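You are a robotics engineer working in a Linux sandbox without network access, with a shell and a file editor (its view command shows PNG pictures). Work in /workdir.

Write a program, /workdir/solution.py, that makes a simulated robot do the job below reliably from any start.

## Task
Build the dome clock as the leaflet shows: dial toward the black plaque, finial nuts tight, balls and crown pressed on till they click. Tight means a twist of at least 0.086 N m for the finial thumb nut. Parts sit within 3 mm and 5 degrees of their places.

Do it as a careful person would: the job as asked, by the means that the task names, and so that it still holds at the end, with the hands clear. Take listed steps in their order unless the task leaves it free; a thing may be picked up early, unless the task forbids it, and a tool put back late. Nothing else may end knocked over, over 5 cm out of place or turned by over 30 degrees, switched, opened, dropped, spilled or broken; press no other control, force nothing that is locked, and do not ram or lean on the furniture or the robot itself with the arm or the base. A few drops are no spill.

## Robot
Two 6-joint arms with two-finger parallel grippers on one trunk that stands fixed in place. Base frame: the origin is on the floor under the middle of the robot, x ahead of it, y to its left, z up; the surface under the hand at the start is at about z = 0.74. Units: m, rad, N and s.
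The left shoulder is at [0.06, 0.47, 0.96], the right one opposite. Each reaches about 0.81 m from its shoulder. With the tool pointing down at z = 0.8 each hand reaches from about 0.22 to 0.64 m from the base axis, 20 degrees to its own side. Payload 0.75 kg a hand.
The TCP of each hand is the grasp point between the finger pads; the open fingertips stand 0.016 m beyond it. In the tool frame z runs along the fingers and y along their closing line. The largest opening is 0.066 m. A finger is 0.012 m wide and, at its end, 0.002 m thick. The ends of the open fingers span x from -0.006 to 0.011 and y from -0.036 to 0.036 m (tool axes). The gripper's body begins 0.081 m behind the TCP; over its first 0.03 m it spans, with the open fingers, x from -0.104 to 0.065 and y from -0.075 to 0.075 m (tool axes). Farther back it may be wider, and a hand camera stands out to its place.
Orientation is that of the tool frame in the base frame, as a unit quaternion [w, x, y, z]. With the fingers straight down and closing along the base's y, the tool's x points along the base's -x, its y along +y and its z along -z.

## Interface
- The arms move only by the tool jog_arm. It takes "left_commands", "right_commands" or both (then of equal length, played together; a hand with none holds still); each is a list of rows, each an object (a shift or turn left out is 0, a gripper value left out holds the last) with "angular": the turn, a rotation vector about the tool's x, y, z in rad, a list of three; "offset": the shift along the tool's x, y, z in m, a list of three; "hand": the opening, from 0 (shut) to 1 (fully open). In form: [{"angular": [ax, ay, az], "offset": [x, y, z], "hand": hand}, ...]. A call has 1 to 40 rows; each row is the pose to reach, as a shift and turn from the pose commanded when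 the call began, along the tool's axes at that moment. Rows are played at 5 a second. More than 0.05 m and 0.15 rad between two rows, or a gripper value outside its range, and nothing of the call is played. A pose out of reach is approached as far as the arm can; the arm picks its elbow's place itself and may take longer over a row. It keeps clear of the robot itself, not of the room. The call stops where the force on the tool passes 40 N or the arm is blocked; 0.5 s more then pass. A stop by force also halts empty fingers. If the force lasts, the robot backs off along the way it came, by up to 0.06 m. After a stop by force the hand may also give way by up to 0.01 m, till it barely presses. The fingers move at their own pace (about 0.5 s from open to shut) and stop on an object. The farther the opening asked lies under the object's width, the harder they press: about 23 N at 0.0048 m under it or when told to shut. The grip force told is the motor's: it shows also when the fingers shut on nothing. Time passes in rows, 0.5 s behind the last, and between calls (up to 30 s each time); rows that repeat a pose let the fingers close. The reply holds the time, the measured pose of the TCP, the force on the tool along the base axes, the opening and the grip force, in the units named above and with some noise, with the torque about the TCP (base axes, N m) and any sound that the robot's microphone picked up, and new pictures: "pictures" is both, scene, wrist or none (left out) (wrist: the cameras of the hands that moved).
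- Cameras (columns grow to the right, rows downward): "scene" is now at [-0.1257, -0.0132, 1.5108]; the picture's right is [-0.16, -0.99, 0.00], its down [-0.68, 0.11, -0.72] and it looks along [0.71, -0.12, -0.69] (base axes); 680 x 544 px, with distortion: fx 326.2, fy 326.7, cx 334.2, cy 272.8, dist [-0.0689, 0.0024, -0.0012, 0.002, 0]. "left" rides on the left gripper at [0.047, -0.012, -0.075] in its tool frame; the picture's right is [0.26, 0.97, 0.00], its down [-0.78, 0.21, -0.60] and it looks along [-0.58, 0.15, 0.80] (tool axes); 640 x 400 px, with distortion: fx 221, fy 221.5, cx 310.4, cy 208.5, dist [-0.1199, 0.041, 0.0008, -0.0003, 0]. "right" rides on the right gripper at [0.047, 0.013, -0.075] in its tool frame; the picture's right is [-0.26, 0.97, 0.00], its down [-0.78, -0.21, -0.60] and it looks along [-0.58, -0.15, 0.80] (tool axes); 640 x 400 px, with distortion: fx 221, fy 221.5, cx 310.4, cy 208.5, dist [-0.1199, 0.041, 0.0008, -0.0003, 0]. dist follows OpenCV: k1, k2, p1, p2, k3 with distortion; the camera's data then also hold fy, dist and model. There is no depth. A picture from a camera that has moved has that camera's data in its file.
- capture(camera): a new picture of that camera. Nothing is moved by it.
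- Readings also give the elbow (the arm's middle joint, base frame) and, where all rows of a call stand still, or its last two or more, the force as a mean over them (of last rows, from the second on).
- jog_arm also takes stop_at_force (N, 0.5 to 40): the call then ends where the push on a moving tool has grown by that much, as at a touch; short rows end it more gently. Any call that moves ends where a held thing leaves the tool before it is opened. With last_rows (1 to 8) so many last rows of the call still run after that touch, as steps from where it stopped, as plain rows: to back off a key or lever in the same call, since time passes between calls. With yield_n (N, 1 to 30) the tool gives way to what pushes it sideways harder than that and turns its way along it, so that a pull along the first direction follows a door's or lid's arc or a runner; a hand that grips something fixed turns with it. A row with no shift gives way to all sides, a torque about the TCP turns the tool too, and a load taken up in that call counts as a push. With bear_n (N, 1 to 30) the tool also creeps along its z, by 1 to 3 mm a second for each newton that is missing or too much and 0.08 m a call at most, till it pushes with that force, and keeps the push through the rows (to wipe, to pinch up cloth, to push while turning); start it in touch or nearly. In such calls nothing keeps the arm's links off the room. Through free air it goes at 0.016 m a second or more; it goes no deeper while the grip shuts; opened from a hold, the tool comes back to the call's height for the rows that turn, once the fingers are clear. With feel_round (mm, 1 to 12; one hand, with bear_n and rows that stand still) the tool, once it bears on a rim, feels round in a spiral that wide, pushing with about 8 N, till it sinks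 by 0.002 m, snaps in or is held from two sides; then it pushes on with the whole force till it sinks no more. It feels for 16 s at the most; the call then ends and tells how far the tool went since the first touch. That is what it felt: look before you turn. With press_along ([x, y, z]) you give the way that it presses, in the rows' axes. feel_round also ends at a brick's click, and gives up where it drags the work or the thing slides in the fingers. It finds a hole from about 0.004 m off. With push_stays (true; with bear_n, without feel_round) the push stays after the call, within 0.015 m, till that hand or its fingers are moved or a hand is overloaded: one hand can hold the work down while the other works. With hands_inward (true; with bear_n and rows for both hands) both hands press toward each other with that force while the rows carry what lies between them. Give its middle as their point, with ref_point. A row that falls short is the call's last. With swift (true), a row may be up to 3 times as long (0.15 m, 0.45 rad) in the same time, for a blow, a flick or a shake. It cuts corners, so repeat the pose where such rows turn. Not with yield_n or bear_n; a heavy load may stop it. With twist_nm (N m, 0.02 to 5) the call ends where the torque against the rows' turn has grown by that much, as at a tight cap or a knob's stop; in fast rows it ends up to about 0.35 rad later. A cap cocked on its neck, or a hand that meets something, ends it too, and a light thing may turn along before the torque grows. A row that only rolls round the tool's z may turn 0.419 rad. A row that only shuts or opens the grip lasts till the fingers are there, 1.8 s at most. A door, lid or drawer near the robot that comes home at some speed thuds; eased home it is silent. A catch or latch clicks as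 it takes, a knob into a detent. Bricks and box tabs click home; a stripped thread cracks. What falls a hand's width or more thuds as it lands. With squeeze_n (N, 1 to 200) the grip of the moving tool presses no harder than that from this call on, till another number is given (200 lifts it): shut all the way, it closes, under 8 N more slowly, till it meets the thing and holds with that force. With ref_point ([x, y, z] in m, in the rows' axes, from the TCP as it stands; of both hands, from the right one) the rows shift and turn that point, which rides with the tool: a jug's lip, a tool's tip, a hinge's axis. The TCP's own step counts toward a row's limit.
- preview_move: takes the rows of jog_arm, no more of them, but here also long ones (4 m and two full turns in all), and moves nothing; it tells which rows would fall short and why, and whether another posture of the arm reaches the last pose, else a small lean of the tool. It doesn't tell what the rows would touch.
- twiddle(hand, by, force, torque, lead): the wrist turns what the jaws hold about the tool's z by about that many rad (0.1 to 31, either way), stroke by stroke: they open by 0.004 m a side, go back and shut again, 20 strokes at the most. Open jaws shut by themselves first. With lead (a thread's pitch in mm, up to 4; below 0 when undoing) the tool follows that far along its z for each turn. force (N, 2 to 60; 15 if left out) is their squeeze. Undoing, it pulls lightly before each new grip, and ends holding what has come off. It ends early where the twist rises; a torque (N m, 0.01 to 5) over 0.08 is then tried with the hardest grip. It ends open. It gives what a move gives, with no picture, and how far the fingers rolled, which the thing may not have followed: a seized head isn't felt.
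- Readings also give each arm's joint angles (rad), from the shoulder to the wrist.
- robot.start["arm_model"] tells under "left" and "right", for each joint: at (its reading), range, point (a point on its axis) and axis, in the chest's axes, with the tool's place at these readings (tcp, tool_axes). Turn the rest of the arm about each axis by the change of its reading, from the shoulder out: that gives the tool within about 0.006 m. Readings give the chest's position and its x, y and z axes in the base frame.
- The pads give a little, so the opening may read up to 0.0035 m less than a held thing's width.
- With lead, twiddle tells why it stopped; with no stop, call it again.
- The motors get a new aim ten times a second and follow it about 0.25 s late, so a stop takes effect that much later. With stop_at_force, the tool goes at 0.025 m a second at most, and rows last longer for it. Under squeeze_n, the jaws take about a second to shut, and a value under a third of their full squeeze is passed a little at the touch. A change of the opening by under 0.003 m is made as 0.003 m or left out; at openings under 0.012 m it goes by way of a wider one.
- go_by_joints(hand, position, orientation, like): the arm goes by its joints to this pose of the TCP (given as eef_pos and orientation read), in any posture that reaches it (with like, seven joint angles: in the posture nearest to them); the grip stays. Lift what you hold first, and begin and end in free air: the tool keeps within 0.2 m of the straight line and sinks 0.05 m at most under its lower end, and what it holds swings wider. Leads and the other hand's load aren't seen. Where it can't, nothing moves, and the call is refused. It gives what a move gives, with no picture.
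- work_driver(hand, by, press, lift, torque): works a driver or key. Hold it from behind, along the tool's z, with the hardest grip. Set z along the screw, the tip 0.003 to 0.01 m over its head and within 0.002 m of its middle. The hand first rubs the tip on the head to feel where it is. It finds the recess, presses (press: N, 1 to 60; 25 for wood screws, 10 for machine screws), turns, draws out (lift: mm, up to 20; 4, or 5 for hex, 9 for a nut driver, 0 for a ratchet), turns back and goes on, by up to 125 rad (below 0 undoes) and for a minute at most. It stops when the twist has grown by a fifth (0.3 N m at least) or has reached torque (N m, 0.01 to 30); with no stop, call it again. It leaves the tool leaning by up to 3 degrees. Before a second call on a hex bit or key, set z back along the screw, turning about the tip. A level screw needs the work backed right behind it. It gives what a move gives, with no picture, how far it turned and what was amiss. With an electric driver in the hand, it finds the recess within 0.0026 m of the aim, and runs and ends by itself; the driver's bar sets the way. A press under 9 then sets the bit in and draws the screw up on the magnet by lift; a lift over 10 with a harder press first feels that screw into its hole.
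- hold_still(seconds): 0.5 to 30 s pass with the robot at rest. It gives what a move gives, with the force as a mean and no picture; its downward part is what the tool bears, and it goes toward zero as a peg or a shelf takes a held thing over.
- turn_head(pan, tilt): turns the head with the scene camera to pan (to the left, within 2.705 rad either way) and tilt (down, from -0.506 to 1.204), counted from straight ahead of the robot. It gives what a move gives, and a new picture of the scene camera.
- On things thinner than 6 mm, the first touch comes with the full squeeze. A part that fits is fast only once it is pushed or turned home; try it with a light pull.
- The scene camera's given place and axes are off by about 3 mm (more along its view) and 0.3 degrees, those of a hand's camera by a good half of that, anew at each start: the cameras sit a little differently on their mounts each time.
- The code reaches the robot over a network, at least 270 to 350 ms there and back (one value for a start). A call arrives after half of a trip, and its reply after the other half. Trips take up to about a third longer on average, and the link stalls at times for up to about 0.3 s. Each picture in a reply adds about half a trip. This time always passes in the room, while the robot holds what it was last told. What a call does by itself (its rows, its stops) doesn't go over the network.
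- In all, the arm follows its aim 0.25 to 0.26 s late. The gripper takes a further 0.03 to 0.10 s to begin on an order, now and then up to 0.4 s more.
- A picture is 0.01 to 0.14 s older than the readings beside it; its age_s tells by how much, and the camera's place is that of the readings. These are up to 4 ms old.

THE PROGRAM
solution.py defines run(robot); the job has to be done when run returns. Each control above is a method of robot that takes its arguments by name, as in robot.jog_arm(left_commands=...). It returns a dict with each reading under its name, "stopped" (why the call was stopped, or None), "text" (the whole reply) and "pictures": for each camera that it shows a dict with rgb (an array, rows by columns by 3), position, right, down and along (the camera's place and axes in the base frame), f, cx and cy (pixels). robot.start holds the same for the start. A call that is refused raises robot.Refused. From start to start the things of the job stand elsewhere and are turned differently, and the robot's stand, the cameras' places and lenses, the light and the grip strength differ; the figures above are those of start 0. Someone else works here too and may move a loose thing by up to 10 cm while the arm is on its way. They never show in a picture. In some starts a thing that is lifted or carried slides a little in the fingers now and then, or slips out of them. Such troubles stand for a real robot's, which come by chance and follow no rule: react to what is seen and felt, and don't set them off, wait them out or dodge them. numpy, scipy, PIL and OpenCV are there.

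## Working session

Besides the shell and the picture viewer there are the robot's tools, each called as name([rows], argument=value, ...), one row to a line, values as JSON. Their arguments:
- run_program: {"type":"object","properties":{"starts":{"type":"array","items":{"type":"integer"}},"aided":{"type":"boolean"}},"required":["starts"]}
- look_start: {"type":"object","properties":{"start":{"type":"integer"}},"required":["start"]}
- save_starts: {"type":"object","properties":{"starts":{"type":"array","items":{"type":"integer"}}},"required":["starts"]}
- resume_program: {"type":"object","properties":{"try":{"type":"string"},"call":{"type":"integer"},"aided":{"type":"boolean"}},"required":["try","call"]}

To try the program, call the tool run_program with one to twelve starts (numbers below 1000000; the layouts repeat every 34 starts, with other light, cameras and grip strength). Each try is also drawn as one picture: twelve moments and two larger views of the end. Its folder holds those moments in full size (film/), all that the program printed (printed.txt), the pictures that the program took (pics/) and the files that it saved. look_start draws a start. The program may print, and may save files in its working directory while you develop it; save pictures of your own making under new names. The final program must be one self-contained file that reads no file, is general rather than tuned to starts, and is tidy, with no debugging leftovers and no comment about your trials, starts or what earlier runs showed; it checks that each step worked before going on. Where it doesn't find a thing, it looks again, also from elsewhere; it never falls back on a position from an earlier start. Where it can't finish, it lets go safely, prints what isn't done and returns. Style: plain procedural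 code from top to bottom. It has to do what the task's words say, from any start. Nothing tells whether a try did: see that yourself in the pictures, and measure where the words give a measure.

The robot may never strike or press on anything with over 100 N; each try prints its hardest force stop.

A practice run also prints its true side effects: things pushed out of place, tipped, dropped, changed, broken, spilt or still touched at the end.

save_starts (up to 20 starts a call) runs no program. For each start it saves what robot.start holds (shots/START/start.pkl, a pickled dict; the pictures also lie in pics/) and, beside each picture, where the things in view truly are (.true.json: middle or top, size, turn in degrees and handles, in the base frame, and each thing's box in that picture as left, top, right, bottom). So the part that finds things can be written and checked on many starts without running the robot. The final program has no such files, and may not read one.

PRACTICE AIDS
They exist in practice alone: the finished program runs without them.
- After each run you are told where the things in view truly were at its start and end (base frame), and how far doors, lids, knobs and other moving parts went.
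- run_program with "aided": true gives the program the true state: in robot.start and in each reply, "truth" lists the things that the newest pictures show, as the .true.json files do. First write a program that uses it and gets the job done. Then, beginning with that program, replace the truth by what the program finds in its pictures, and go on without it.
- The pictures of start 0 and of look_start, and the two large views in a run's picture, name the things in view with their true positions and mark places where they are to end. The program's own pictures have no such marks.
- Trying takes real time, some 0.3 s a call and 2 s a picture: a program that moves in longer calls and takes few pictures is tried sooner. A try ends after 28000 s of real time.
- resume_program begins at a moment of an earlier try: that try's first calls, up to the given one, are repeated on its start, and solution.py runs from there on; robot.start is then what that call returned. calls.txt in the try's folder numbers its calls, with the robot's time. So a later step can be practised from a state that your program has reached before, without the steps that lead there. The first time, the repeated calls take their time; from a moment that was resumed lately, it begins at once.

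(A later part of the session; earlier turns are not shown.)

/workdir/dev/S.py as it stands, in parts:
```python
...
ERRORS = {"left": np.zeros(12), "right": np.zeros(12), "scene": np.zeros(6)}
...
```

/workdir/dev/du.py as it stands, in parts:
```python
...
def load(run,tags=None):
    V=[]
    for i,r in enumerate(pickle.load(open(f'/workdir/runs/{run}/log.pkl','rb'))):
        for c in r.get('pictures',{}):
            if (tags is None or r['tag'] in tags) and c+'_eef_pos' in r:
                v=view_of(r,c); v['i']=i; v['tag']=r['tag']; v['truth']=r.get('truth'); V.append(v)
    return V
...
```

View /workdir/tmp/a.png

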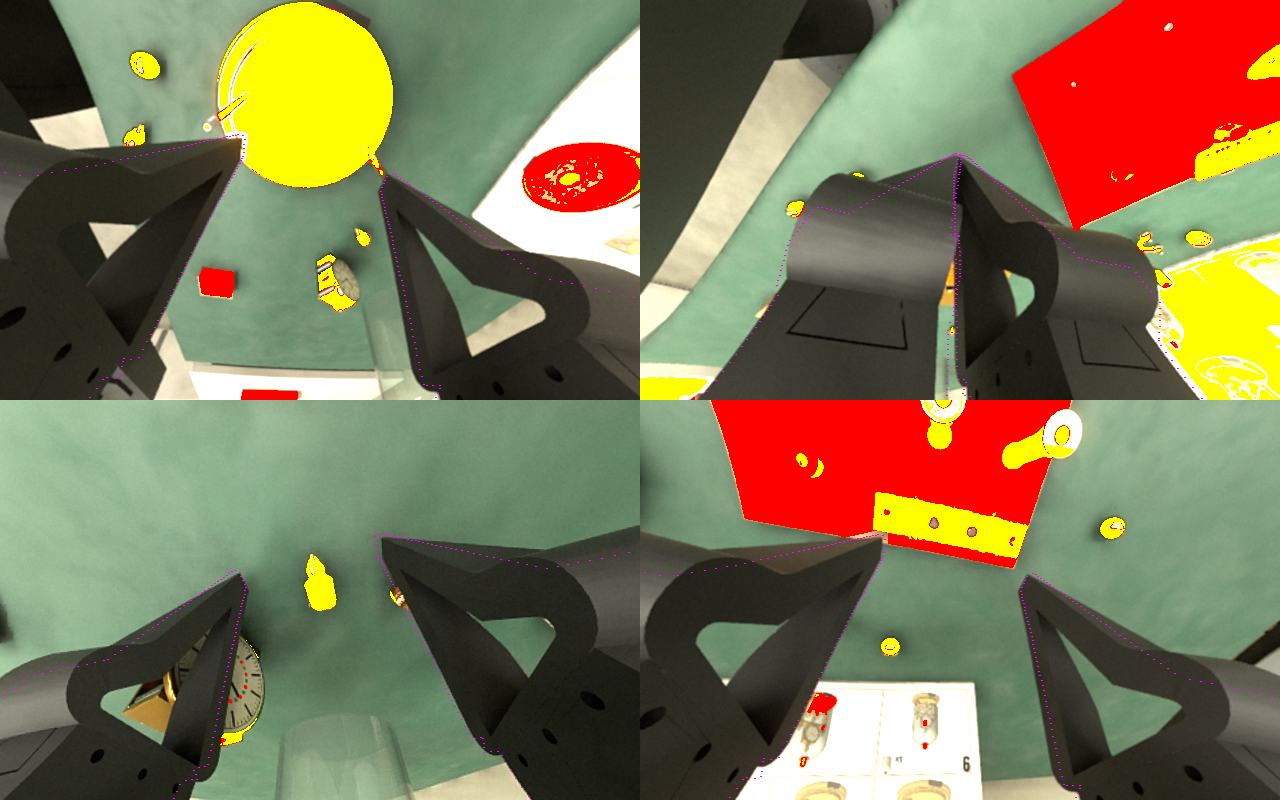

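```bash
cd /workdir; ls; ls dev src runs tmp | head -100; wc src/*.py dev/*.py
```

```text
dev
pics
runs
shots
solution.py
src
start0
tmp
dev:
S.py
__pycache__
build.py
cam.py
dl.py
du.py
kin.py
sfm.py
sheet.py

runs:
003_start12
004_start12
005_start12
005_start46
006_start12
007_start1

src:
a_geometry.py
b_arm.py
c_parts.py
d_vision.py

tmp:
a.png
b.png
err.py
sheet0.png
sheet1.png
sheet2.png
truth.py
  164   698  5509 src/a_geometry.py
   67   405  2947 src/b_arm.py
   13   105   629 src/c_parts.py
  190  1415 10248 src/d_vision.py
  434  2623 19333 dev/S.py
    4    13   184 dev/build.py
   16    40   868 dev/cam.py
   45   157  2671 dev/dl.py
   28   105  1685 dev/du.py
   27    94  1678 dev/kin.py
   77   280  4944 dev/sfm.py
   10    30   419 dev/sheet.py
 1075  5965 51115 total
```

```bash
cd /workdir; cat src/a_geometry.py src/b_arm.py src/c_parts.py
```

```text
"""Builds the dome clock: base, pendulum, balls, pillars, platform, nuts, movement, crown, dome."""
import cv2
import numpy as np
from scipy import ndimage
from scipy.spatial import ConvexHull
from scipy.spatial.transform import Rotation

TABLE = 0.74
MM = 0.001
DEG = np.pi / 180
UP = np.array([0.0, 0.0, 1.0])
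HANDS = ("left", "right")

# ---------------------------------------------------------------- poses


def rot_x(a):
    c, s = np.cos(a), np.sin(a)
    return np.array([[1, 0, 0], [0, c, -s], [0, s, c]])


def rot_y(a):
    c, s = np.cos(a), np.sin(a)
    return np.array([[c, 0, s], [0, 1, 0], [-s, 0, c]])


def rot_z(a):
    c, s = np.cos(a), np.sin(a)
    return np.array([[c, -s, 0], [s, c, 0], [0, 0, 1]])


def rot_of(vector):
    return cv2.Rodrigues(np.array(vector, float))[0]


def vector_of(rot):
    return Rotation.from_matrix(rot).as_rotvec()


def unit(v):
    return v / np.maximum(np.linalg.norm(v, axis=-1, keepdims=True), 1e-12)


def norm(v):
    return float(np.linalg.norm(v))


def wrap(angle, period=2 * np.pi):
    return (angle + period / 2) % period - period / 2


def rot_between(a, b):
    """The shortest turn that takes direction a to direction b."""
    axis = np.cross(a, b)
    if norm(axis) < 1e-9:
        return np.eye(3) if a @ b > 0 else rot_of(np.pi * unit(np.cross(a, [0.6, 0.48, 0.64])))
    return rot_of(unit(axis) * np.arctan2(norm(axis), a @ b))


def pose_of(position=(0, 0, 0), rot=None):
    pose = np.eye(4)
    pose[:3, 3] = position
    if rot is not None:
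        pose[:3, :3] = rot
    return pose


def inverse(pose):
    return pose_of(-pose[:3, :3].T @ pose[:3, 3], pose[:3, :3].T)


def carry(pose, points):
    return np.asarray(points, float) @ pose[:3, :3].T + pose[:3, 3]


def shifted(pose, shift):
    return pose_of(pose[:3, 3] + shift, pose[:3, :3])


def twisted(pose, twist):
    """The pose shifted by twist[:3] and turned about its own origin by twist[3:], in base axes."""
    return pose_of(pose[:3, 3] + twist[:3], rot_of(twist[3:]) @ pose[:3, :3])


def twist_between(a, b):
    return np.r_[b[:3, 3] - a[:3, 3], vector_of(b[:3, :3] @ a[:3, :3].T)]


def yaw_of(pose):
    return float(np.arctan2(pose[1, 0], pose[0, 0]))


def tilt_of(pose):
    return float(np.arccos(np.clip(pose[2, 2], -1, 1)))


def gap(a, b):
    """The level distance between two poses."""
    return norm(a[:2, 3] - b[:2, 3])


# ---------------------------------------------------------------- bodies made of convex pieces (sizes in mm)


def turned_piece(profile, at=(0, 0), sides=24):
    """Corners of a convex lathe shape; the profile lists (radius, height)."""
    a = np.arange(sides) * 2 * np.pi / sides
    grow = 2 / (1 + np.cos(np.pi / sides))
    return MM * np.vstack([np.c_[at[0] + grow * r * np.cos(a), at[1] + grow * r * np.sin(a), np.full(sides, z)]
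                           for r, z in profile])


def box_piece(xs, ys, zs):
    return MM * np.array([[x, y, z] for x in xs for y in ys for z in zs], float)


def body_of(*pieces):
    """Edges of the pieces, each with the normals of its two faces."""
    ends, normals, owner, corners = [], [], [], []
    for number, cloud in enumerate(pieces):
        hull = ConvexHull(cloud)
        face = np.repeat(np.arange(len(hull.simplices)), 3)
        other = hull.neighbors.ravel()
        pair = np.stack([np.roll(hull.simplices, -1, 1).ravel(), np.roll(hull.simplices, -2, 1).ravel()], 1)
        both = np.stack([hull.equations[face, :3], hull.equations[other, :3]], 1)
        keep = (face < other) & ((both[:, 0] * both[:, 1]).sum(1) < 1 - 1e-7)
        ends.append(cloud[pair[keep]])
        normals.append(both[keep])
        owner.append(np.full(keep.sum(), number))
        corners.append(cloud[hull.vertices])
    every = np.vstack(corners)
    middle = (every.min(0) + every.max(0)) / 2
    return {"ends": np.vstack(ends), "normals": np.vstack(normals), "owner": np.concatenate(owner),
            "corners": corners, "middle": middle, "radius": float(np.linalg.norm(every - middle, axis=1).max())}


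def sight_planes(body, eye):
    """The edges that outline each piece as seen from the eye, and the planes through them and the eye."""
    facing = np.einsum("ekj,ej->ek", body["normals"], eye - body["ends"][:, 0]) > 0
    rim = facing[:, 0] != facing[:, 1]
    ends, owner = body["ends"][rim], body["owner"][rim]
    planes = unit(np.cross(ends[:, 0] - eye, ends[:, 1] - eye))
    inner = np.array([c.mean(0) for c in body["corners"]])[owner]
    planes *= -np.sign((planes * (inner - eye)).sum(1))[:, None]
    return ends, planes, owner


def angle_outside(rays, planes, owner):
    """For each ray and piece, the angle by which the ray misses the piece (below 0: it hits)."""
    return np.maximum.reduceat(rays @ planes.T, np.flatnonzero(np.diff(owner, prepend=-1)), axis=1)


def outline(body, eye, step, margin):
    """Points along the body's outline, 'step' rad apart, with the edge's direction and the way out."""
    ends, planes, owner = sight_planes(body, eye)
    length = np.linalg.norm(unit(ends[:, 1] - eye) - unit(ends[:, 0] - eye), axis=1)
    total = np.cumsum(length)
    at = np.arange(step / 2, total[-1], step)
    edge = np.searchsorted(total, at)
    along = ends[edge, 1] - ends[edge, 0]
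    points = ends[edge, 1] - along * ((total[edge] - at) / length[edge])[:, None]
    free = angle_outside(unit(points - eye) + planes[edge] * margin, planes, owner).min(1) > 0.7 * margin
    return points[free], unit(along[free]), planes[edge][free]


# ---------------------------------------------------------------- the arms' kinematics

SHOULDER = {"left": np.array([0.06, 0.47, 0.96]), "right": np.array([0.06, -0.47, 0.96])}
MIRROR = {"left": -1.0, "right": 1.0}
UPPER_ARM = np.array([0.06, 0.0, 0.3])
FOREARM = 0.3
HAND_LENGTH = 0.2
JOINT_LOW = np.array([-3.054, -1.815, 0.035, -3.054, -1.832, -3.054])
JOINT_HIGH = np.array([3.054, 1.221, 3.106, 3.054, 2.199, 3.054])
MOUNT = {"left": pose_of([0.0469, -0.0127, -0.0748], rot_of([-0.5436, -0.4188, 1.2633])),
         "right": pose_of([0.0471, 0.0121, -0.0755], rot_of([-0.4476, -0.5821, 1.7585]))}

# What calibration finds: six joint offsets, then the camera's shift and turn on its mount.
ERRORS = {"left": np.zeros(12), "right": np.zeros(12), "scene": np.zeros(6)}


def links(hand, q):
    """The tool's pose, and a point and the axis of each joint."""
    s, shoulder = MIRROR[hand], SHOULDER[hand]
    waist = rot_z(s * q[0])
    upper = waist @ rot_y(q[1])
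    fore = upper @ rot_y(q[2])
    rolled = fore @ rot_z(s * q[3])
    tool = rolled @ rot_y(q[4]) @ rot_z(s * q[5])
    elbow = shoulder + upper @ UPPER_ARM
    wrist = elbow + FOREARM * fore[:, 2]
    return (pose_of(wrist + HAND_LENGTH * tool[:, 2], tool),
            np.array([shoulder, shoulder, elbow, wrist, wrist, wrist]),
            np.array([s * UP, waist[:, 1], waist[:, 1], s * fore[:, 2], rolled[:, 1], s * tool[:, 2]]))


def tool_at(hand, q):
    return links(hand, q)[0]


def joints_for(hand, pose, near=None):
    """Joint angles (elbow up) for a tool pose, or None; of the two wrist postures the one nearer to 'near'."""
    s = MIRROR[hand]
    w = pose[:3, 3] - HAND_LENGTH * pose[:3, 2] - SHOULDER[hand]
    upper = norm(UPPER_ARM)
    cosine = (w @ w - upper ** 2 - FOREARM ** 2) / (2 * upper * FOREARM)
    if abs(cosine) > 1:
        return None
    bend, crook, heading = np.arccos(cosine), np.arctan2(UPPER_ARM[0], UPPER_ARM[2]), np.arctan2(w[1], w[0])
    lift = np.arctan2(np.hypot(w[0], w[1]), w[2]) - np.arctan2(FOREARM * np.sin(bend), upper + FOREARM * cosine) - crook
    m = (rot_z(heading) @ rot_y(lift + bend + crook)).T @ pose[:3, :3]
    q = np.array([s * heading, lift, bend + crook, s * np.arctan2(m[1, 2], m[0, 2]),
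                  np.arccos(np.clip(m[2, 2], -1, 1)), s * np.arctan2(m[2, 1], -m[2, 0])])
    flipped = np.r_[q[:3], wrap(q[3] + np.pi), -q[4], wrap(q[5] + np.pi)]
    roll = 0.0 if near is None else near[3]
    return q if abs(q[3] - roll) <= abs(flipped[3] - roll) else flipped


def read_joints(reply, hand):
    return np.array(reply[hand + "_joint angles"])[[0, 1, 3, 4, 5, 6]]


def read_pose(reply, hand):
    w, x, y, z = reply[hand + "_orientation"]
    return pose_of(reply[hand + "_eef_pos"], Rotation.from_quat([x, y, z, w]).as_matrix())


def true_pose(hand, q, pose):
    """Where the tool truly is when it reads so."""
    return tool_at(hand, q + ERRORS[hand][:6]) @ inverse(tool_at(hand, q)) @ pose


# ---------------------------------------------------------------- the parts (origin: the middle of the underside)


def finger_body(side):
    tip = [[x, side * y, 16] for x in (0, 9.5) for y in (-0.5, 2.5)]
    root = [[x, side * y, z] for x, z in ((-22, -56), (15, -42)) for y in (6, 27)]
    bulge = [[x, side * y, z] for x, z in ((15, -42), (23, -49), (23, -56), (19, -60), (-20, -60)) for y in (6.5, 27.5)]
    return body_of(MM * np.array(tip + root, float), MM * np.array(bulge, float),
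                   box_piece((-14, 19), (side * 7, side * 27), (-72, -58)))


FINGER = {side: finger_body(side) for side in (-1, 1)}
```

```bash
cd /workdir; cat src/d_vision.py dev/du.py dev/dl.py dev/build.py dev/sheet.py
```

```text
# ---------------------------------------------------------------- pictures


def view_of(reply, camera):
    """A picture with its camera's data and the colour maps that the fits work on."""
    picture = reply["pictures"][camera]
    u, _, vt = np.linalg.svd(np.array([picture["right"], picture["down"], picture["along"]], float).T)
    view = {"camera": camera, "read": pose_of(picture["position"], u @ vt), "dist": np.array(picture["dist"], float),
            "focal": np.array([picture["f"], picture["fy"]]), "centre": np.array([picture["cx"], picture["cy"]])}
    rgb = picture["rgb"].astype(np.float32)
    view["covered"] = np.zeros(rgb.shape[:2], np.uint8)
    if camera != "scene":
        view["joints"] = read_joints(reply, camera)
        view["read"] = pose_of(reply[camera + "_eef_pos"], u @ vt @ MOUNT[camera][:3, :3].T)
        view["opening"] = reply[camera + "_gripper_width"]
    locate(view)
    add_colour_maps(view, rgb)
    return view


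def locate(view):
    """Sets the view's camera pose, and what the fingers hide, by the present calibration."""
    camera = view["camera"]
    if camera == "scene":
        view["pose"] = twisted(view["read"], ERRORS["scene"])
        return
    view["tool"] = true_pose(camera, view["joints"], view["read"])
    view["pose"] = view["tool"] @ twisted(MOUNT[camera], ERRORS[camera][6:])
    fingers = np.zeros_like(view["covered"])
    for side in (-1, 1):
        paint(view, FINGER[side], view["tool"] @ pose_of([0, side * view["opening"] / 2, 0]), fingers)
    view["covered"] = cv2.dilate(fingers, np.ones((7, 7), np.uint8))


def add_colour_maps(view, rgb):
    """Balances the colours on the green table top, then tells brass, wood and table apart."""
    soft = cv2.GaussianBlur(rgb, (0, 0), 0.7)
    red, green, blue = soft[..., 0], soft[..., 1], soft[..., 2]
    felt = (green > 1.1 * red) & (green > 1.03 * blue) & (blue > 0.6 * green) & (green > 35)
    if felt.mean() > 0.03:
        gain = np.array([0.8, 1.0, 0.79]) / np.median(soft[felt] / green[felt][:, None], axis=0)
        gain = np.clip(gain, 0.8, 1.25).astype(np.float32)
        rgb, soft = rgb * gain, soft * gain
        red, green, blue = soft[..., 0], soft[..., 1], soft[..., 2]
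    top = np.maximum(red, green)
    blueness = (blue + 3) / (top + 3)
    glint = (green > 195) & (green - blue > 55) | (green > 235) & (red > 235)
    view["rgb"] = rgb
    view["table"] = ((green > 1.1 * red) & (blueness > 0.62) & (blueness < 0.95)).astype(np.float32)
    view["brass"] = np.maximum(np.clip((0.50 - blueness) / 0.1, 0, 1) * (top > 22), glint).astype(np.float32)
    view["wood"] = ((red > 1.18 * green) & (blueness > 0.42) & (blueness < 0.68) & (red > 45)).astype(np.float32)


def pixels_of(view, points):
    """Where points of the base frame fall in the picture."""
    local = carry(inverse(view["pose"]), points)
    depth = np.maximum(local[..., 2], 0.3 * np.hypot(local[..., 0], local[..., 1]) + 1e-6)
    x, y = local[..., 0] / depth, local[..., 1] / depth
    k1, k2, p1, p2, k3 = view["dist"]
    r2 = x * x + y * y
    capped = np.minimum(r2, 3.5)
    scale = 1 + capped * (k1 + capped * (k2 + capped * k3))
    return view["centre"] + view["focal"] * np.stack([x * scale + 2 * p1 * x * y + p2 * (r2 + 2 * x * x),
                                                      y * scale + p1 * (r2 + 2 * y * y) + 2 * p2 * x * y], -1)


def rays_of(view, pixels):
    """The directions in the base frame that pixels look along."""
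    seen = (np.asarray(pixels, float) - view["centre"]) / view["focal"]
    k1, k2, p1, p2, k3 = view["dist"]
    x, y = seen[..., 0], seen[..., 1]
    for _ in range(12):
        r2 = x * x + y * y
        scale = 1 + r2 * (k1 + r2 * (k2 + r2 * k3))
        x, y = ((seen[..., 0] - 2 * p1 * x * y - p2 * (r2 + 2 * x * x)) / scale,
                (seen[..., 1] - p1 * (r2 + 2 * y * y) - 2 * p2 * x * y) / scale)
    return unit(np.stack([x, y, np.ones_like(x)], -1) @ view["pose"][:3, :3].T)


def points_at_height(view, pixels, height):
    rays, eye = rays_of(view, pixels), view["pose"][:3, 3]
    return eye + rays * ((height - eye[2]) / np.minimum(rays[..., 2], -0.02))[..., None]


def paint(view, body, pose, canvas, origin=(0, 0), zoom=1):
    """Fills the body's silhouette into the canvas, whose top left pixel is the picture's pixel 'origin'."""
    ends, _, owner = sight_planes(body, carry(inverse(pose), view["pose"][:3, 3]))
    share = np.linspace(0, 1, 2 if body["radius"] < 0.04 else 6)[:, None]
    points = ends[:, None, 0] * (1 - share) + ends[:, None, 1] * share
    pixels = np.clip((pixels_of(view, carry(pose, points)) - origin + 0.5) * zoom - 0.5, -4000, 4000)
    for number in np.unique(owner):
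        ring = pixels[owner == number].reshape(-1, 2)
        offsets = ring - ring.mean(0)
        ring = ring[np.argsort(np.arctan2(offsets[:, 1], offsets[:, 0]))]
        cv2.fillPoly(canvas, [np.round(ring * 16).astype(np.int32)], 1, shift=4)
    return canvas


def sample(image, pixels):
    pixels = np.asarray(pixels, np.float32)
    return cv2.remap(image, pixels[..., 0], pixels[..., 1], cv2.INTER_LINEAR, borderMode=cv2.BORDER_REPLICATE)


def in_sight(view, pixels, border=3):
    rows, columns = view["covered"].shape
    x, y = np.round(pixels[..., 0]).astype(int), np.round(pixels[..., 1]).astype(int)
    inside = (x >= border) & (y >= border) & (x < columns - border) & (y < rows - border)
    return inside & (view["covered"][np.clip(y, 0, rows - 1), np.clip(x, 0, columns - 1)] == 0)


# ---------------------------------------------------------------- fitting a body to the edges in a picture


def edge_offsets(view, pixels, normals, stuff, reach):
    """How far out along the normals the picture's edge lies (pixels), and where one was found at all."""
    steps = np.arange(-reach - 3, reach + 3.01, 0.5)
    line = pixels[:, None] + normals[:, None] * steps[:, None]
    rgb = sample(view["rgb"], line)
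    red, green, blue = rgb[..., 0], rgb[..., 1], rgb[..., 2]
    if stuff in ("brass", "wood"):
        share = ndimage.uniform_filter1d(sample(view[stuff], line), 3, axis=1)
        jump = share[:, 2:-10] - share[:, 10:-2]
        level = 0.22 * red - blue if stuff == "brass" else red - green
        fall = level[:, :-2] - level[:, 2:]
        if stuff == "brass":
            fall = np.where(green[:, :-2] + red[:, :-2] > 1.5 * (green[:, 2:] + red[:, 2:]), np.abs(fall), fall)
        fall = fall[:, 4:-4]
        score = (jump > 0.45) * fall[:, 1:-1] / (fall.max(1, keepdims=True).clip(4, None))
        least = 3.0
    else:
        change = rgb[:, :-2] - rgb[:, 2:]
        fall = {"any": np.linalg.norm(change, axis=2) / 1.5, "dark": -change.mean(2), "pale": change[..., 2]}[stuff][:, 4:-4]
        score = np.sqrt(np.clip(fall[:, 1:-1] / fall.max(1, keepdims=True).clip(3, None), 0, 1))
        least = 2.0
    peak = (fall[:, 1:-1] >= fall[:, :-2]) & (fall[:, 1:-1] >= fall[:, 2:]) & (fall[:, 1:-1] > least)
    score = peak * np.minimum(score, 0.7) * (1 - 0.6 * np.abs(steps[6:-6]) / reach)
    best, rows = score.argmax(1), np.arange(len(pixels))
    before, here, after = fall[rows, best], fall[rows, best + 1], fall[rows, best + 2]
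    offsets = steps[6:-6][best] + 0.25 * (after - before) / np.maximum(2 * here - before - after, 1e-3)
    found = (score[rows, best] > 0.1) & in_sight(view, pixels + normals * np.clip(offsets, -reach, reach)[:, None])
    return np.where(found, offsets, 0.0), found


def edge_terms(view, body, pose, stuff, reach):
    """Misfits along the outline (pixels), their slopes by a twist of the pose, and the count of points in sight."""
    eye = carry(inverse(pose), view["pose"][:3, 3])
    pixel = 1 / view["focal"][0]
    size = body["radius"] / max(norm(body["middle"] - eye), 0.02) / pixel
    points, along, outward = outline(body, eye, np.clip(size / 25, 1.0, 3.0) * pixel, 1.2 * pixel)
    points, along, outward = carry(pose, points), along @ pose[:3, :3].T, outward @ pose[:3, :3].T
    pixels = pixels_of(view, points)
    seen = in_sight(view, pixels)
    if not seen.any():
        return np.zeros(0), np.zeros((0, 6)), 0, np.zeros((0, 2))
    points, along, outward, pixels = points[seen], along[seen], outward[seen], pixels[seen]
    slope = (pixels_of(view, points[:, None] + 1e-5 * np.eye(3)) - pixels[:, None]) / 1e-5
    tangent = unit(np.einsum("nk,nkj->nj", along, slope))
    normals = np.c_[tangent[:, 1], -tangent[:, 0]]
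    normals *= np.sign((normals * np.einsum("nk,nkj->nj", outward, slope)).sum(1))[:, None]
    offsets, found = edge_offsets(view, pixels, normals, stuff, reach)
    push = np.einsum("nkj,nj->nk", slope, normals)
    slopes = np.c_[push, np.cross(points - pose[:3, 3], push)]
    return offsets[found], slopes[found], len(points), (pixels + normals * offsets[:, None])[found]


def edge_weights(misfits, reach):
    """Weights that discount stray edges; neighbouring points share their errors, hence the wide spread."""
    return 1 / (1 + (misfits / max(0.6, reach / 4)) ** 2) ** 2 / max(0.7, reach / 3) ** 2


def fit(views, features, pose, spread, reaches=(6, 4, 3, 2, 2)):
    """The pose that suits the edges best. 'spread' tells how far each of its six parts may be from the given one.

    Returns the pose, the share of the visible outline that lies on edges, the count of such points and the covariance.
    """
    first, prior = pose, np.diag(1 / np.maximum(spread, 1e-6) ** 2) if np.ndim(spread) == 1 else np.linalg.inv(spread)
    for reach in reaches:
        terms = [edge_terms(view, body, pose, stuff, reach) for view in views for body, stuff in features]
        misfits, slopes = np.concatenate([t[0] for t in terms]), np.vstack([t[1] for t in terms])
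        step, drift = np.zeros(6), twist_between(first, pose)
        for soften in (2, 1, 1):
            weighted = slopes.T * edge_weights(misfits - slopes @ step, reach * soften)
            information = weighted @ slopes + prior
            step = np.linalg.solve(information, weighted @ misfits - prior @ drift)
        pose = twisted(pose, step)
    good = int((np.abs(misfits - slopes @ step) < 0.9).sum())
    return {"pose": pose, "share": good / max(sum(t[2] for t in terms), 1), "count": good,
            "covariance": np.linalg.inv(information)}

import sys; sys.path.insert(0,'/workdir/dev')
import build; open('/workdir/dev/S.py','w').write(build.source())
import S, pickle, json, glob, numpy as np, cv2
from S import *
from sheet import *
from dl import truth
np.set_printoptions(suppress=True,linewidth=200,precision=2)
def load(run,tags=None):
    V=[]
    for i,r in enumerate(pickle.load(open(f'/workdir/runs/{run}/log.pkl','rb'))):
        for c in r.get('pictures',{}):
            if (tags is None or r['tag'] in tags) and c+'_eef_pos' in r:
                v=view_of(r,c); v['i']=i; v['tag']=r['tag']; v['truth']=r.get('truth'); V.append(v)
    return V
def overlay(view,items,box=None,zoom=3,edges=False,size=None,gain=1):
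    """items: (body,pose,stuff)"""
    H,W=view['covered'].shape
    if box is None:
        P=np.vstack([pixels_of(view,carry(p,np.vstack(b['corners']))) for b,p,*_ in items]); lo=P.min(0);hi=P.max(0); c=(lo+hi)/2; r=min((hi-lo).max()/2+8,200)
        box=(int(c[0]-r),int(c[1]-r),int(c[0]-r)+int(2*r),int(c[1]-r)+int(2*r))
    if size: zoom=size/(box[2]-box[0])
    im=Image.fromarray(np.clip(view['rgb']*gain,0,255).astype(np.uint8)).crop(box); im=im.resize((round(im.size[0]*zoom),round(im.size[1]*zoom)),Image.BICUBIC); d=ImageDraw.Draw(im)
    for b,p,*st in items:
        eye=carry(inverse(p),view['pose'][:3,3]); X,_,_=outline(b,eye,4/zoom/view['focal'][0],0.3/221)
        for u in (pixels_of(view,carry(p,X))-box[:2]+.5)*zoom-.5: d.point(tuple(np.round(u)),fill=(255,0,255)); d.point(tuple(np.round(u)+[1,0]),fill=(255,0,255))
        if edges and st:
            for u in (edge_terms(view,b,p,st[0],3)[3]-box[:2]+.5)*zoom-.5: d.point(tuple(np.round(u)),fill=(0,255,255))
    return im
import numpy as np, pickle, json
from scipy.spatial.transform import Rotation as Rot
def q2R(q): return Rot.from_quat([q[1],q[2],q[3],q[0]]).as_matrix()
def R2q(R):
    x,y,z,w=Rot.from_matrix(R).as_quat(); return [float(w),float(x),float(y),float(z)]
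DOWN=np.diag([-1.,1,-1])
SH={'left':np.array([0.06,0.47,0.96]),'right':np.array([0.06,-0.47,0.96])}
def ori(yaw=0,pitch=0,roll=0):
    return Rot.from_euler('z',yaw,degrees=True).as_matrix()@Rot.from_euler('y',-pitch,degrees=True).as_matrix()@DOWN@Rot.from_euler('z',roll,degrees=True).as_matrix()
def az(h,p): return np.degrees(np.arctan2(p[1]-SH[h][1],p[0]-SH[h][0]))
class Dev:
    def __init__(s,robot):
        s.r=robot; st=robot.start; s.last=st; s.log=[]; s.f=open('log.txt','w')
        s.cmd={h:(np.array(st[h+'_eef_pos']),q2R(st[h+'_orientation'])) for h in ('left','right')}
    def rec(s,r,tag):
        s.last=r
        d={k:v for k,v in r.items()}; d['tag']=tag; d['cmd']=dict(s.cmd)
        s.log.append(d)
    def out(s,*a): print(*a,file=s.f,flush=True)
    def save(s): pickle.dump(s.log,open('log.pkl','wb'))
    def show(s,h,r,tag=''):
        p,R=s.cmd[h]; e=np.array(r[h+'_eef_pos'])-p; a=Rot.from_matrix(q2R(r[h+'_orientation'])@R.T).as_rotvec(degrees=True)
        extra=[l for l in r['text'].split('\n') if not l.startswith(('left_','right_','chest','head','time')) and 'joints allow' not in l]
        s.out(f"{r['time']:6.1f} {tag} {h} at {np.round(r[h+'_eef_pos'],4)} err {np.round(e*1000,1)} {np.round(a,1)} F {r[h+'_wrist_force']} T {r[h+'_wrist_torque']} w {r[h+'_gripper_width']} g {r[h+'_gripper_force']}",r['stopped'],extra)
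    def move(s,h,p,R,pics='none',tag='',hand=None,step=0.035,hold=0,**kw):
        p0,R0=s.cmd[h]; p=np.array(p,float)
        d=R0.T@(p-p0); rv=Rot.from_matrix(R0.T@R).as_rotvec()
        n=int(max(np.linalg.norm(d)/step,np.linalg.norm(rv)/0.14))+1
        rows=[{'offset':(d*k/n).tolist(),'angular':(rv*k/n).tolist()} for k in list(range(1,n+1))+[n]*hold]
        if hand is not None:
            for r in rows: r['hand']=hand
        r=s.r.jog_arm(**{h+'_commands':rows},pictures=pics,**kw)
        s.cmd[h]=(p,R); s.rec(r,tag); s.show(h,r,tag)
        return r
    def goj(s,h,p,R,tag=''):
        r=s.r.go_by_joints(hand=h,position=list(map(float,p)),orientation=R2q(R))
        s.cmd[h]=(np.array(p,float),R); s.rec(r,tag); s.show(h,r,tag)
        return r
def truth(i):
    out={}
    for c in ['scene','left','right']:
        for t in json.load(open(f'/workdir/shots/{i%34}/pics/000_{c}.true.json'))['things']:
            out[(t['name'],tuple(t['centre']))]=t
    return list(out.values())
def find(T,name): return [t for t in T if t['name']==name]
import glob,sys
def source(): return ''.join(open(f).read() for f in sorted(glob.glob('/workdir/src/*.py')))
if __name__=='__main__':
    open('/workdir/dev/S.py','w').write(source())
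import sys,pickle,numpy as np
from PIL import Image,ImageDraw
def sheet(ims,cols,out,labels=None):
    w=max(i.size[0] for i in ims);h=max(i.size[1] for i in ims)
    W=Image.new('RGB',(w*cols,h*((len(ims)+cols-1)//cols)))
    for j,im in enumerate(ims):
        im=im.copy()
        if labels: ImageDraw.Draw(im).text((3,3),str(labels[j]),fill=(255,255,0))
        W.paste(im,((j%cols)*w,(j//cols)*h))
    W.save(out)
```

View /workdir/start0/pics/000_scene.png

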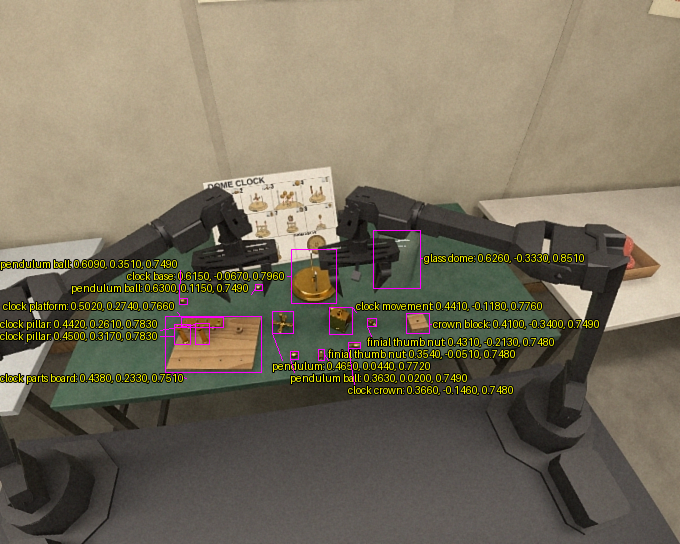

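```bash
cd /workdir; cat solution.py; ls shots/12 shots/12/pics pics; python3 -c "
import json;d=json.load(open('shots/12/pics/000_scene.true.json'));print(d.keys())
for t in d['things']: print(t)"; python3 -c "import scipy,cv2,numpy;print(scipy.__version__,cv2.__version__,numpy.__version__)"; python3 --version
```

```text
import sys; sys.path.insert(0,'/workdir/dev')
from dl import *
import kin
def run(robot):
    D=Dev(robot); h='left'
    D.goj('right',[0.22,-0.45,1.1],ori(0,0))
    p=np.array([0.28,0.0,0.93]); R=ori(-65,0)
    D.goj(h,p,R); q=kin.ik(h,p,R)
    for s in [1]*12+[-1]*16+[1]*16+[0]*3:
        q=q+s*0.002*np.array([1,1,-1,1,1,1]); D.move(h,*kin.fk(h,q),tag='step')
    for k in range(3):
        D.move(h,p+[0,0,0.03],R,tag='up')
        for z in (0.01,0,-0.005,-0.01,-0.015,-0.02,-0.025): D.move(h,p+[0,0,z],R,tag='down',hold=k)
    D.rec(robot.hold_still(seconds=5),'hold')
    D.rec(robot.hold_still(seconds=5),'hold')
    D.save()
pics:

shots/12:
pics
start.pkl

shots/12/pics:
000_left.json
000_left.png
000_left.true.json
000_right.json
000_right.png
000_right.true.json
000_scene.json
000_scene.png
000_scene.true.json
dict_keys(['time_s', 'things'])
{'name': 'clock base', 'centre': [0.392, 0.031, 0.796], 'size': [0.154, 0.156, 0.113], 'yaw': 172.0, 'tilt': 0, 'foot_top_z': [0.74, 0.853], 'box': [303, 306, 366, 375]}
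{'name': 'pendulum', 'centre': [0.521, 0.209, 0.772], 'size': [0.047, 0.047, 0.064], 'yaw': 101.0, 'tilt': 0, 'foot_top_z': [0.74, 0.804], 'box': [266, 291, 283, 311]}
{'name': 'clock pillar', 'centre': [0.387, 0.372, 0.783], 'size': [0.017, 0.016, 0.07], 'yaw': -98.0, 'tilt': 0, 'foot_top_z': [0.748, 0.818], 'box': [193, 322, 207, 344]}
{'name': 'clock pillar', 'centre': [0.38, 0.317, 0.783], 'size': [0.017, 0.016, 0.07], 'yaw': -98.0, 'tilt': 0, 'foot_top_z': [0.748, 0.818], 'box': [214, 325, 227, 347]}
{'name': 'clock platform', 'centre': [0.44, 0.33, 0.766], 'size': [0.116, 0.028, 0.013], 'yaw': -98.0, 'tilt': 0, 'foot_top_z': [0.76, 0.773], 'box': [202, 315, 246, 331]}
{'name': 'clock movement', 'centre': [0.478, -0.171, 0.776], 'size': [0.062, 0.032, 0.072], 'yaw': 145.0, 'tilt': 0, 'foot_top_z': [0.74, 0.812], 'box': [402, 305, 424, 335]}
{'name': 'glass dome', 'centre': [0.633, -0.269, 0.851], 'size': [0.134, 0.134, 0.222], 'yaw': -78.0, 'tilt': 0, 'foot_top_z': [0.74, 0.962], 'box': [417, 248, 472, 302]}
{'name': 'pendulum ball', 'centre': [0.43, 0.474, 0.749], 'size': [0.021, 0.021, 0.019], 'yaw': 40.0, 'tilt': 0, 'foot_top_z': [0.74, 0.759], 'box': [169, 322, 177, 329]}
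{'name': 'pendulum ball', 'centre': [0.258, 0.04, 0.749], 'size': [0.021, 0.021, 0.019], 'yaw': -6.0, 'tilt': 0, 'foot_top_z': [0.74, 0.759], 'box': [323, 391, 332, 401]}
{'name': 'pendulum ball', 'centre': [0.346, 0.463, 0.749], 'size': [0.021, 0.021, 0.019], 'yaw': 121.0, 'tilt': 0, 'foot_top_z': [0.74, 0.759], 'box': [161, 347, 170, 356]}
{'name': 'pendulum ball', 'centre': [0.566, 0.276, 0.749], 'size': [0.021, 0.021, 0.019], 'yaw': -46.0, 'tilt': 0, 'foot_top_z': [0.74, 0.759], 'box': [251, 289, 258, 296]}
{'name': 'finial thumb nut', 'centre': [0.537, -0.074, 0.748], 'size': [0.016, 0.016, 0.028], 'yaw': 97.0, 'tilt': 90, 'foot_top_z': [0.74, 0.756]}
{'name': 'finial thumb nut', 'centre': [0.493, -0.102, 0.748], 'size': [0.016, 0.016, 0.028], 'yaw': 136.0, 'tilt': 90, 'foot_top_z': [0.74, 0.756], 'box': [382, 313, 392, 322]}
{'name': 'clock crown', 'centre': [0.237, -0.023, 0.748], 'size': [0.017, 0.017, 0.034], 'yaw': 57.0, 'tilt': 90, 'foot_top_z': [0.74, 0.757], 'box': [348, 402, 361, 412]}
{'name': 'clock parts board', 'centre': [0.376, 0.288, 0.751], 'size': [0.23, 0.17, 0.022], 'yaw': -98.0, 'tilt': 0, 'foot_top_z': [0.74, 0.762], 'box': [178, 314, 287, 387]}
{'name': 'crown block', 'centre': [0.31, -0.24, 0.749], 'size': [0.05, 0.05, 0.019], 'yaw': -90.0, 'tilt': 0, 'foot_top_z': [0.74, 0.759], 'box': [434, 369, 461, 394]}
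1.16.1 4.12.0 2.3.5
Python 3.13.15
```

```bash
cd /workdir; cat > tmp/v1.py <<'E'
import sys; sys.path.insert(0,'/workdir/dev')
from du import *
ERRORS['left'][:]=np.array([5,1,-4,-26,-14,24.5, -1.8,-.8,1.6, .5,-4.3,0])/1000
ERRORS['right'][:]=np.array([3,-3,-1,1,-31,60, -.8,1.2,-3.1, -1.7,-2.3,0])/1000
V=load('004_start12')
for v in V: print(v['i'],v['tag'],v['camera'],np.round(v['pose'][:3,3],3))
V=load('006_start12')
for v in V: print(v['i'],v['tag'],v['camera'],np.round(v['pose'][:3,3],3))
E
python3 tmp/v1.py | paste - - - | head -60
```

```text
2 base left [0.36 0.06 1.  ]	3 base left [0.36 0.06 0.96]	4 base left [0.35 0.03 0.95]
5 base left [0.38 0.07 0.95]	6 base left [0.3  0.13 0.92]	7 base left [0.24 0.08 0.89]
10 pend left [0.48 0.22 0.91]	11 pend left [0.44 0.24 0.88]	12 pend left [0.41 0.25 0.83]
13 pend left [0.41 0.25 0.8 ]	16 ball left [0.31 0.45 0.86]	17 ball left [0.26 0.45 0.83]
20 plat left [0.4  0.32 0.93]	21 plat left [0.42 0.32 0.94]	22 plat left [0.45 0.28 0.93]
23 plat left [0.44 0.38 0.93]	26 board left [0.34 0.27 0.98]	27 board left [0.24 0.27 0.9 ]
28 board left [0.2  0.27 0.84]	32 crown right [ 0.21 -0.05  0.87]	33 crown right [ 0.2  -0.    0.87]
34 crown right [0.16 0.   0.84]	35 crown right [0.16 0.   0.84]	38 block right [ 0.08 -0.13  0.94]
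39 block right [ 0.   -0.1   0.91]	42 nut right [ 0.27 -0.25  0.88]	43 nut right [ 0.33 -0.25  0.86]
44 nut right [ 0.26 -0.31  0.87]	47 mov right [ 0.23 -0.26  0.95]	48 mov right [ 0.1  -0.25  0.91]
49 mov right [ 0.27 -0.26  0.94]	50 mov right [ 0.29 -0.29  0.93]	20 block right [ 0.27 -0.26  0.87]
21 block right [ 0.24 -0.28  0.86]	24 nut right [ 0.45 -0.12  0.85]	25 nut right [ 0.47 -0.06  0.85]
26 nut right [ 0.45 -0.12  0.85]	27 nut right [ 0.5  -0.15  0.85]	30 mov right [ 0.43 -0.18  0.91]
31 mov right [ 0.41 -0.24  0.87]	32 mov right [ 0.39 -0.28  0.83]	33 mov right [ 0.43 -0.18  0.91]
34 mov right [ 0.45 -0.13  0.91]	35 mov right [ 0.5  -0.13  0.91]	36 mov right [ 0.43 -0.18  0.91]
37 mov right [ 0.51 -0.21  0.91]	38 mov right [ 0.53 -0.17  0.91]	41 dome right [ 0.47 -0.3   1.01]
46 press left [0.24 0.16 0.85]	47 press left [0.24 0.16 0.84]	48 press left [0.24 0.16 0.83]
49 press left [0.24 0.16 0.83]	50 press left [0.24 0.16 0.83]	51 press left [0.24 0.16 0.83]
52 press left [0.24 0.16 0.83]	53 press left [0.24 0.16 0.83]	54 press left [0.24 0.16 0.83]
55 press left [0.24 0.16 0.83]	56 press left [0.24 0.16 0.83]	57 press left [0.24 0.16 0.85]
58 press left [0.24 0.16 0.88]	59 press left [0.24 0.16 0.91]	
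```

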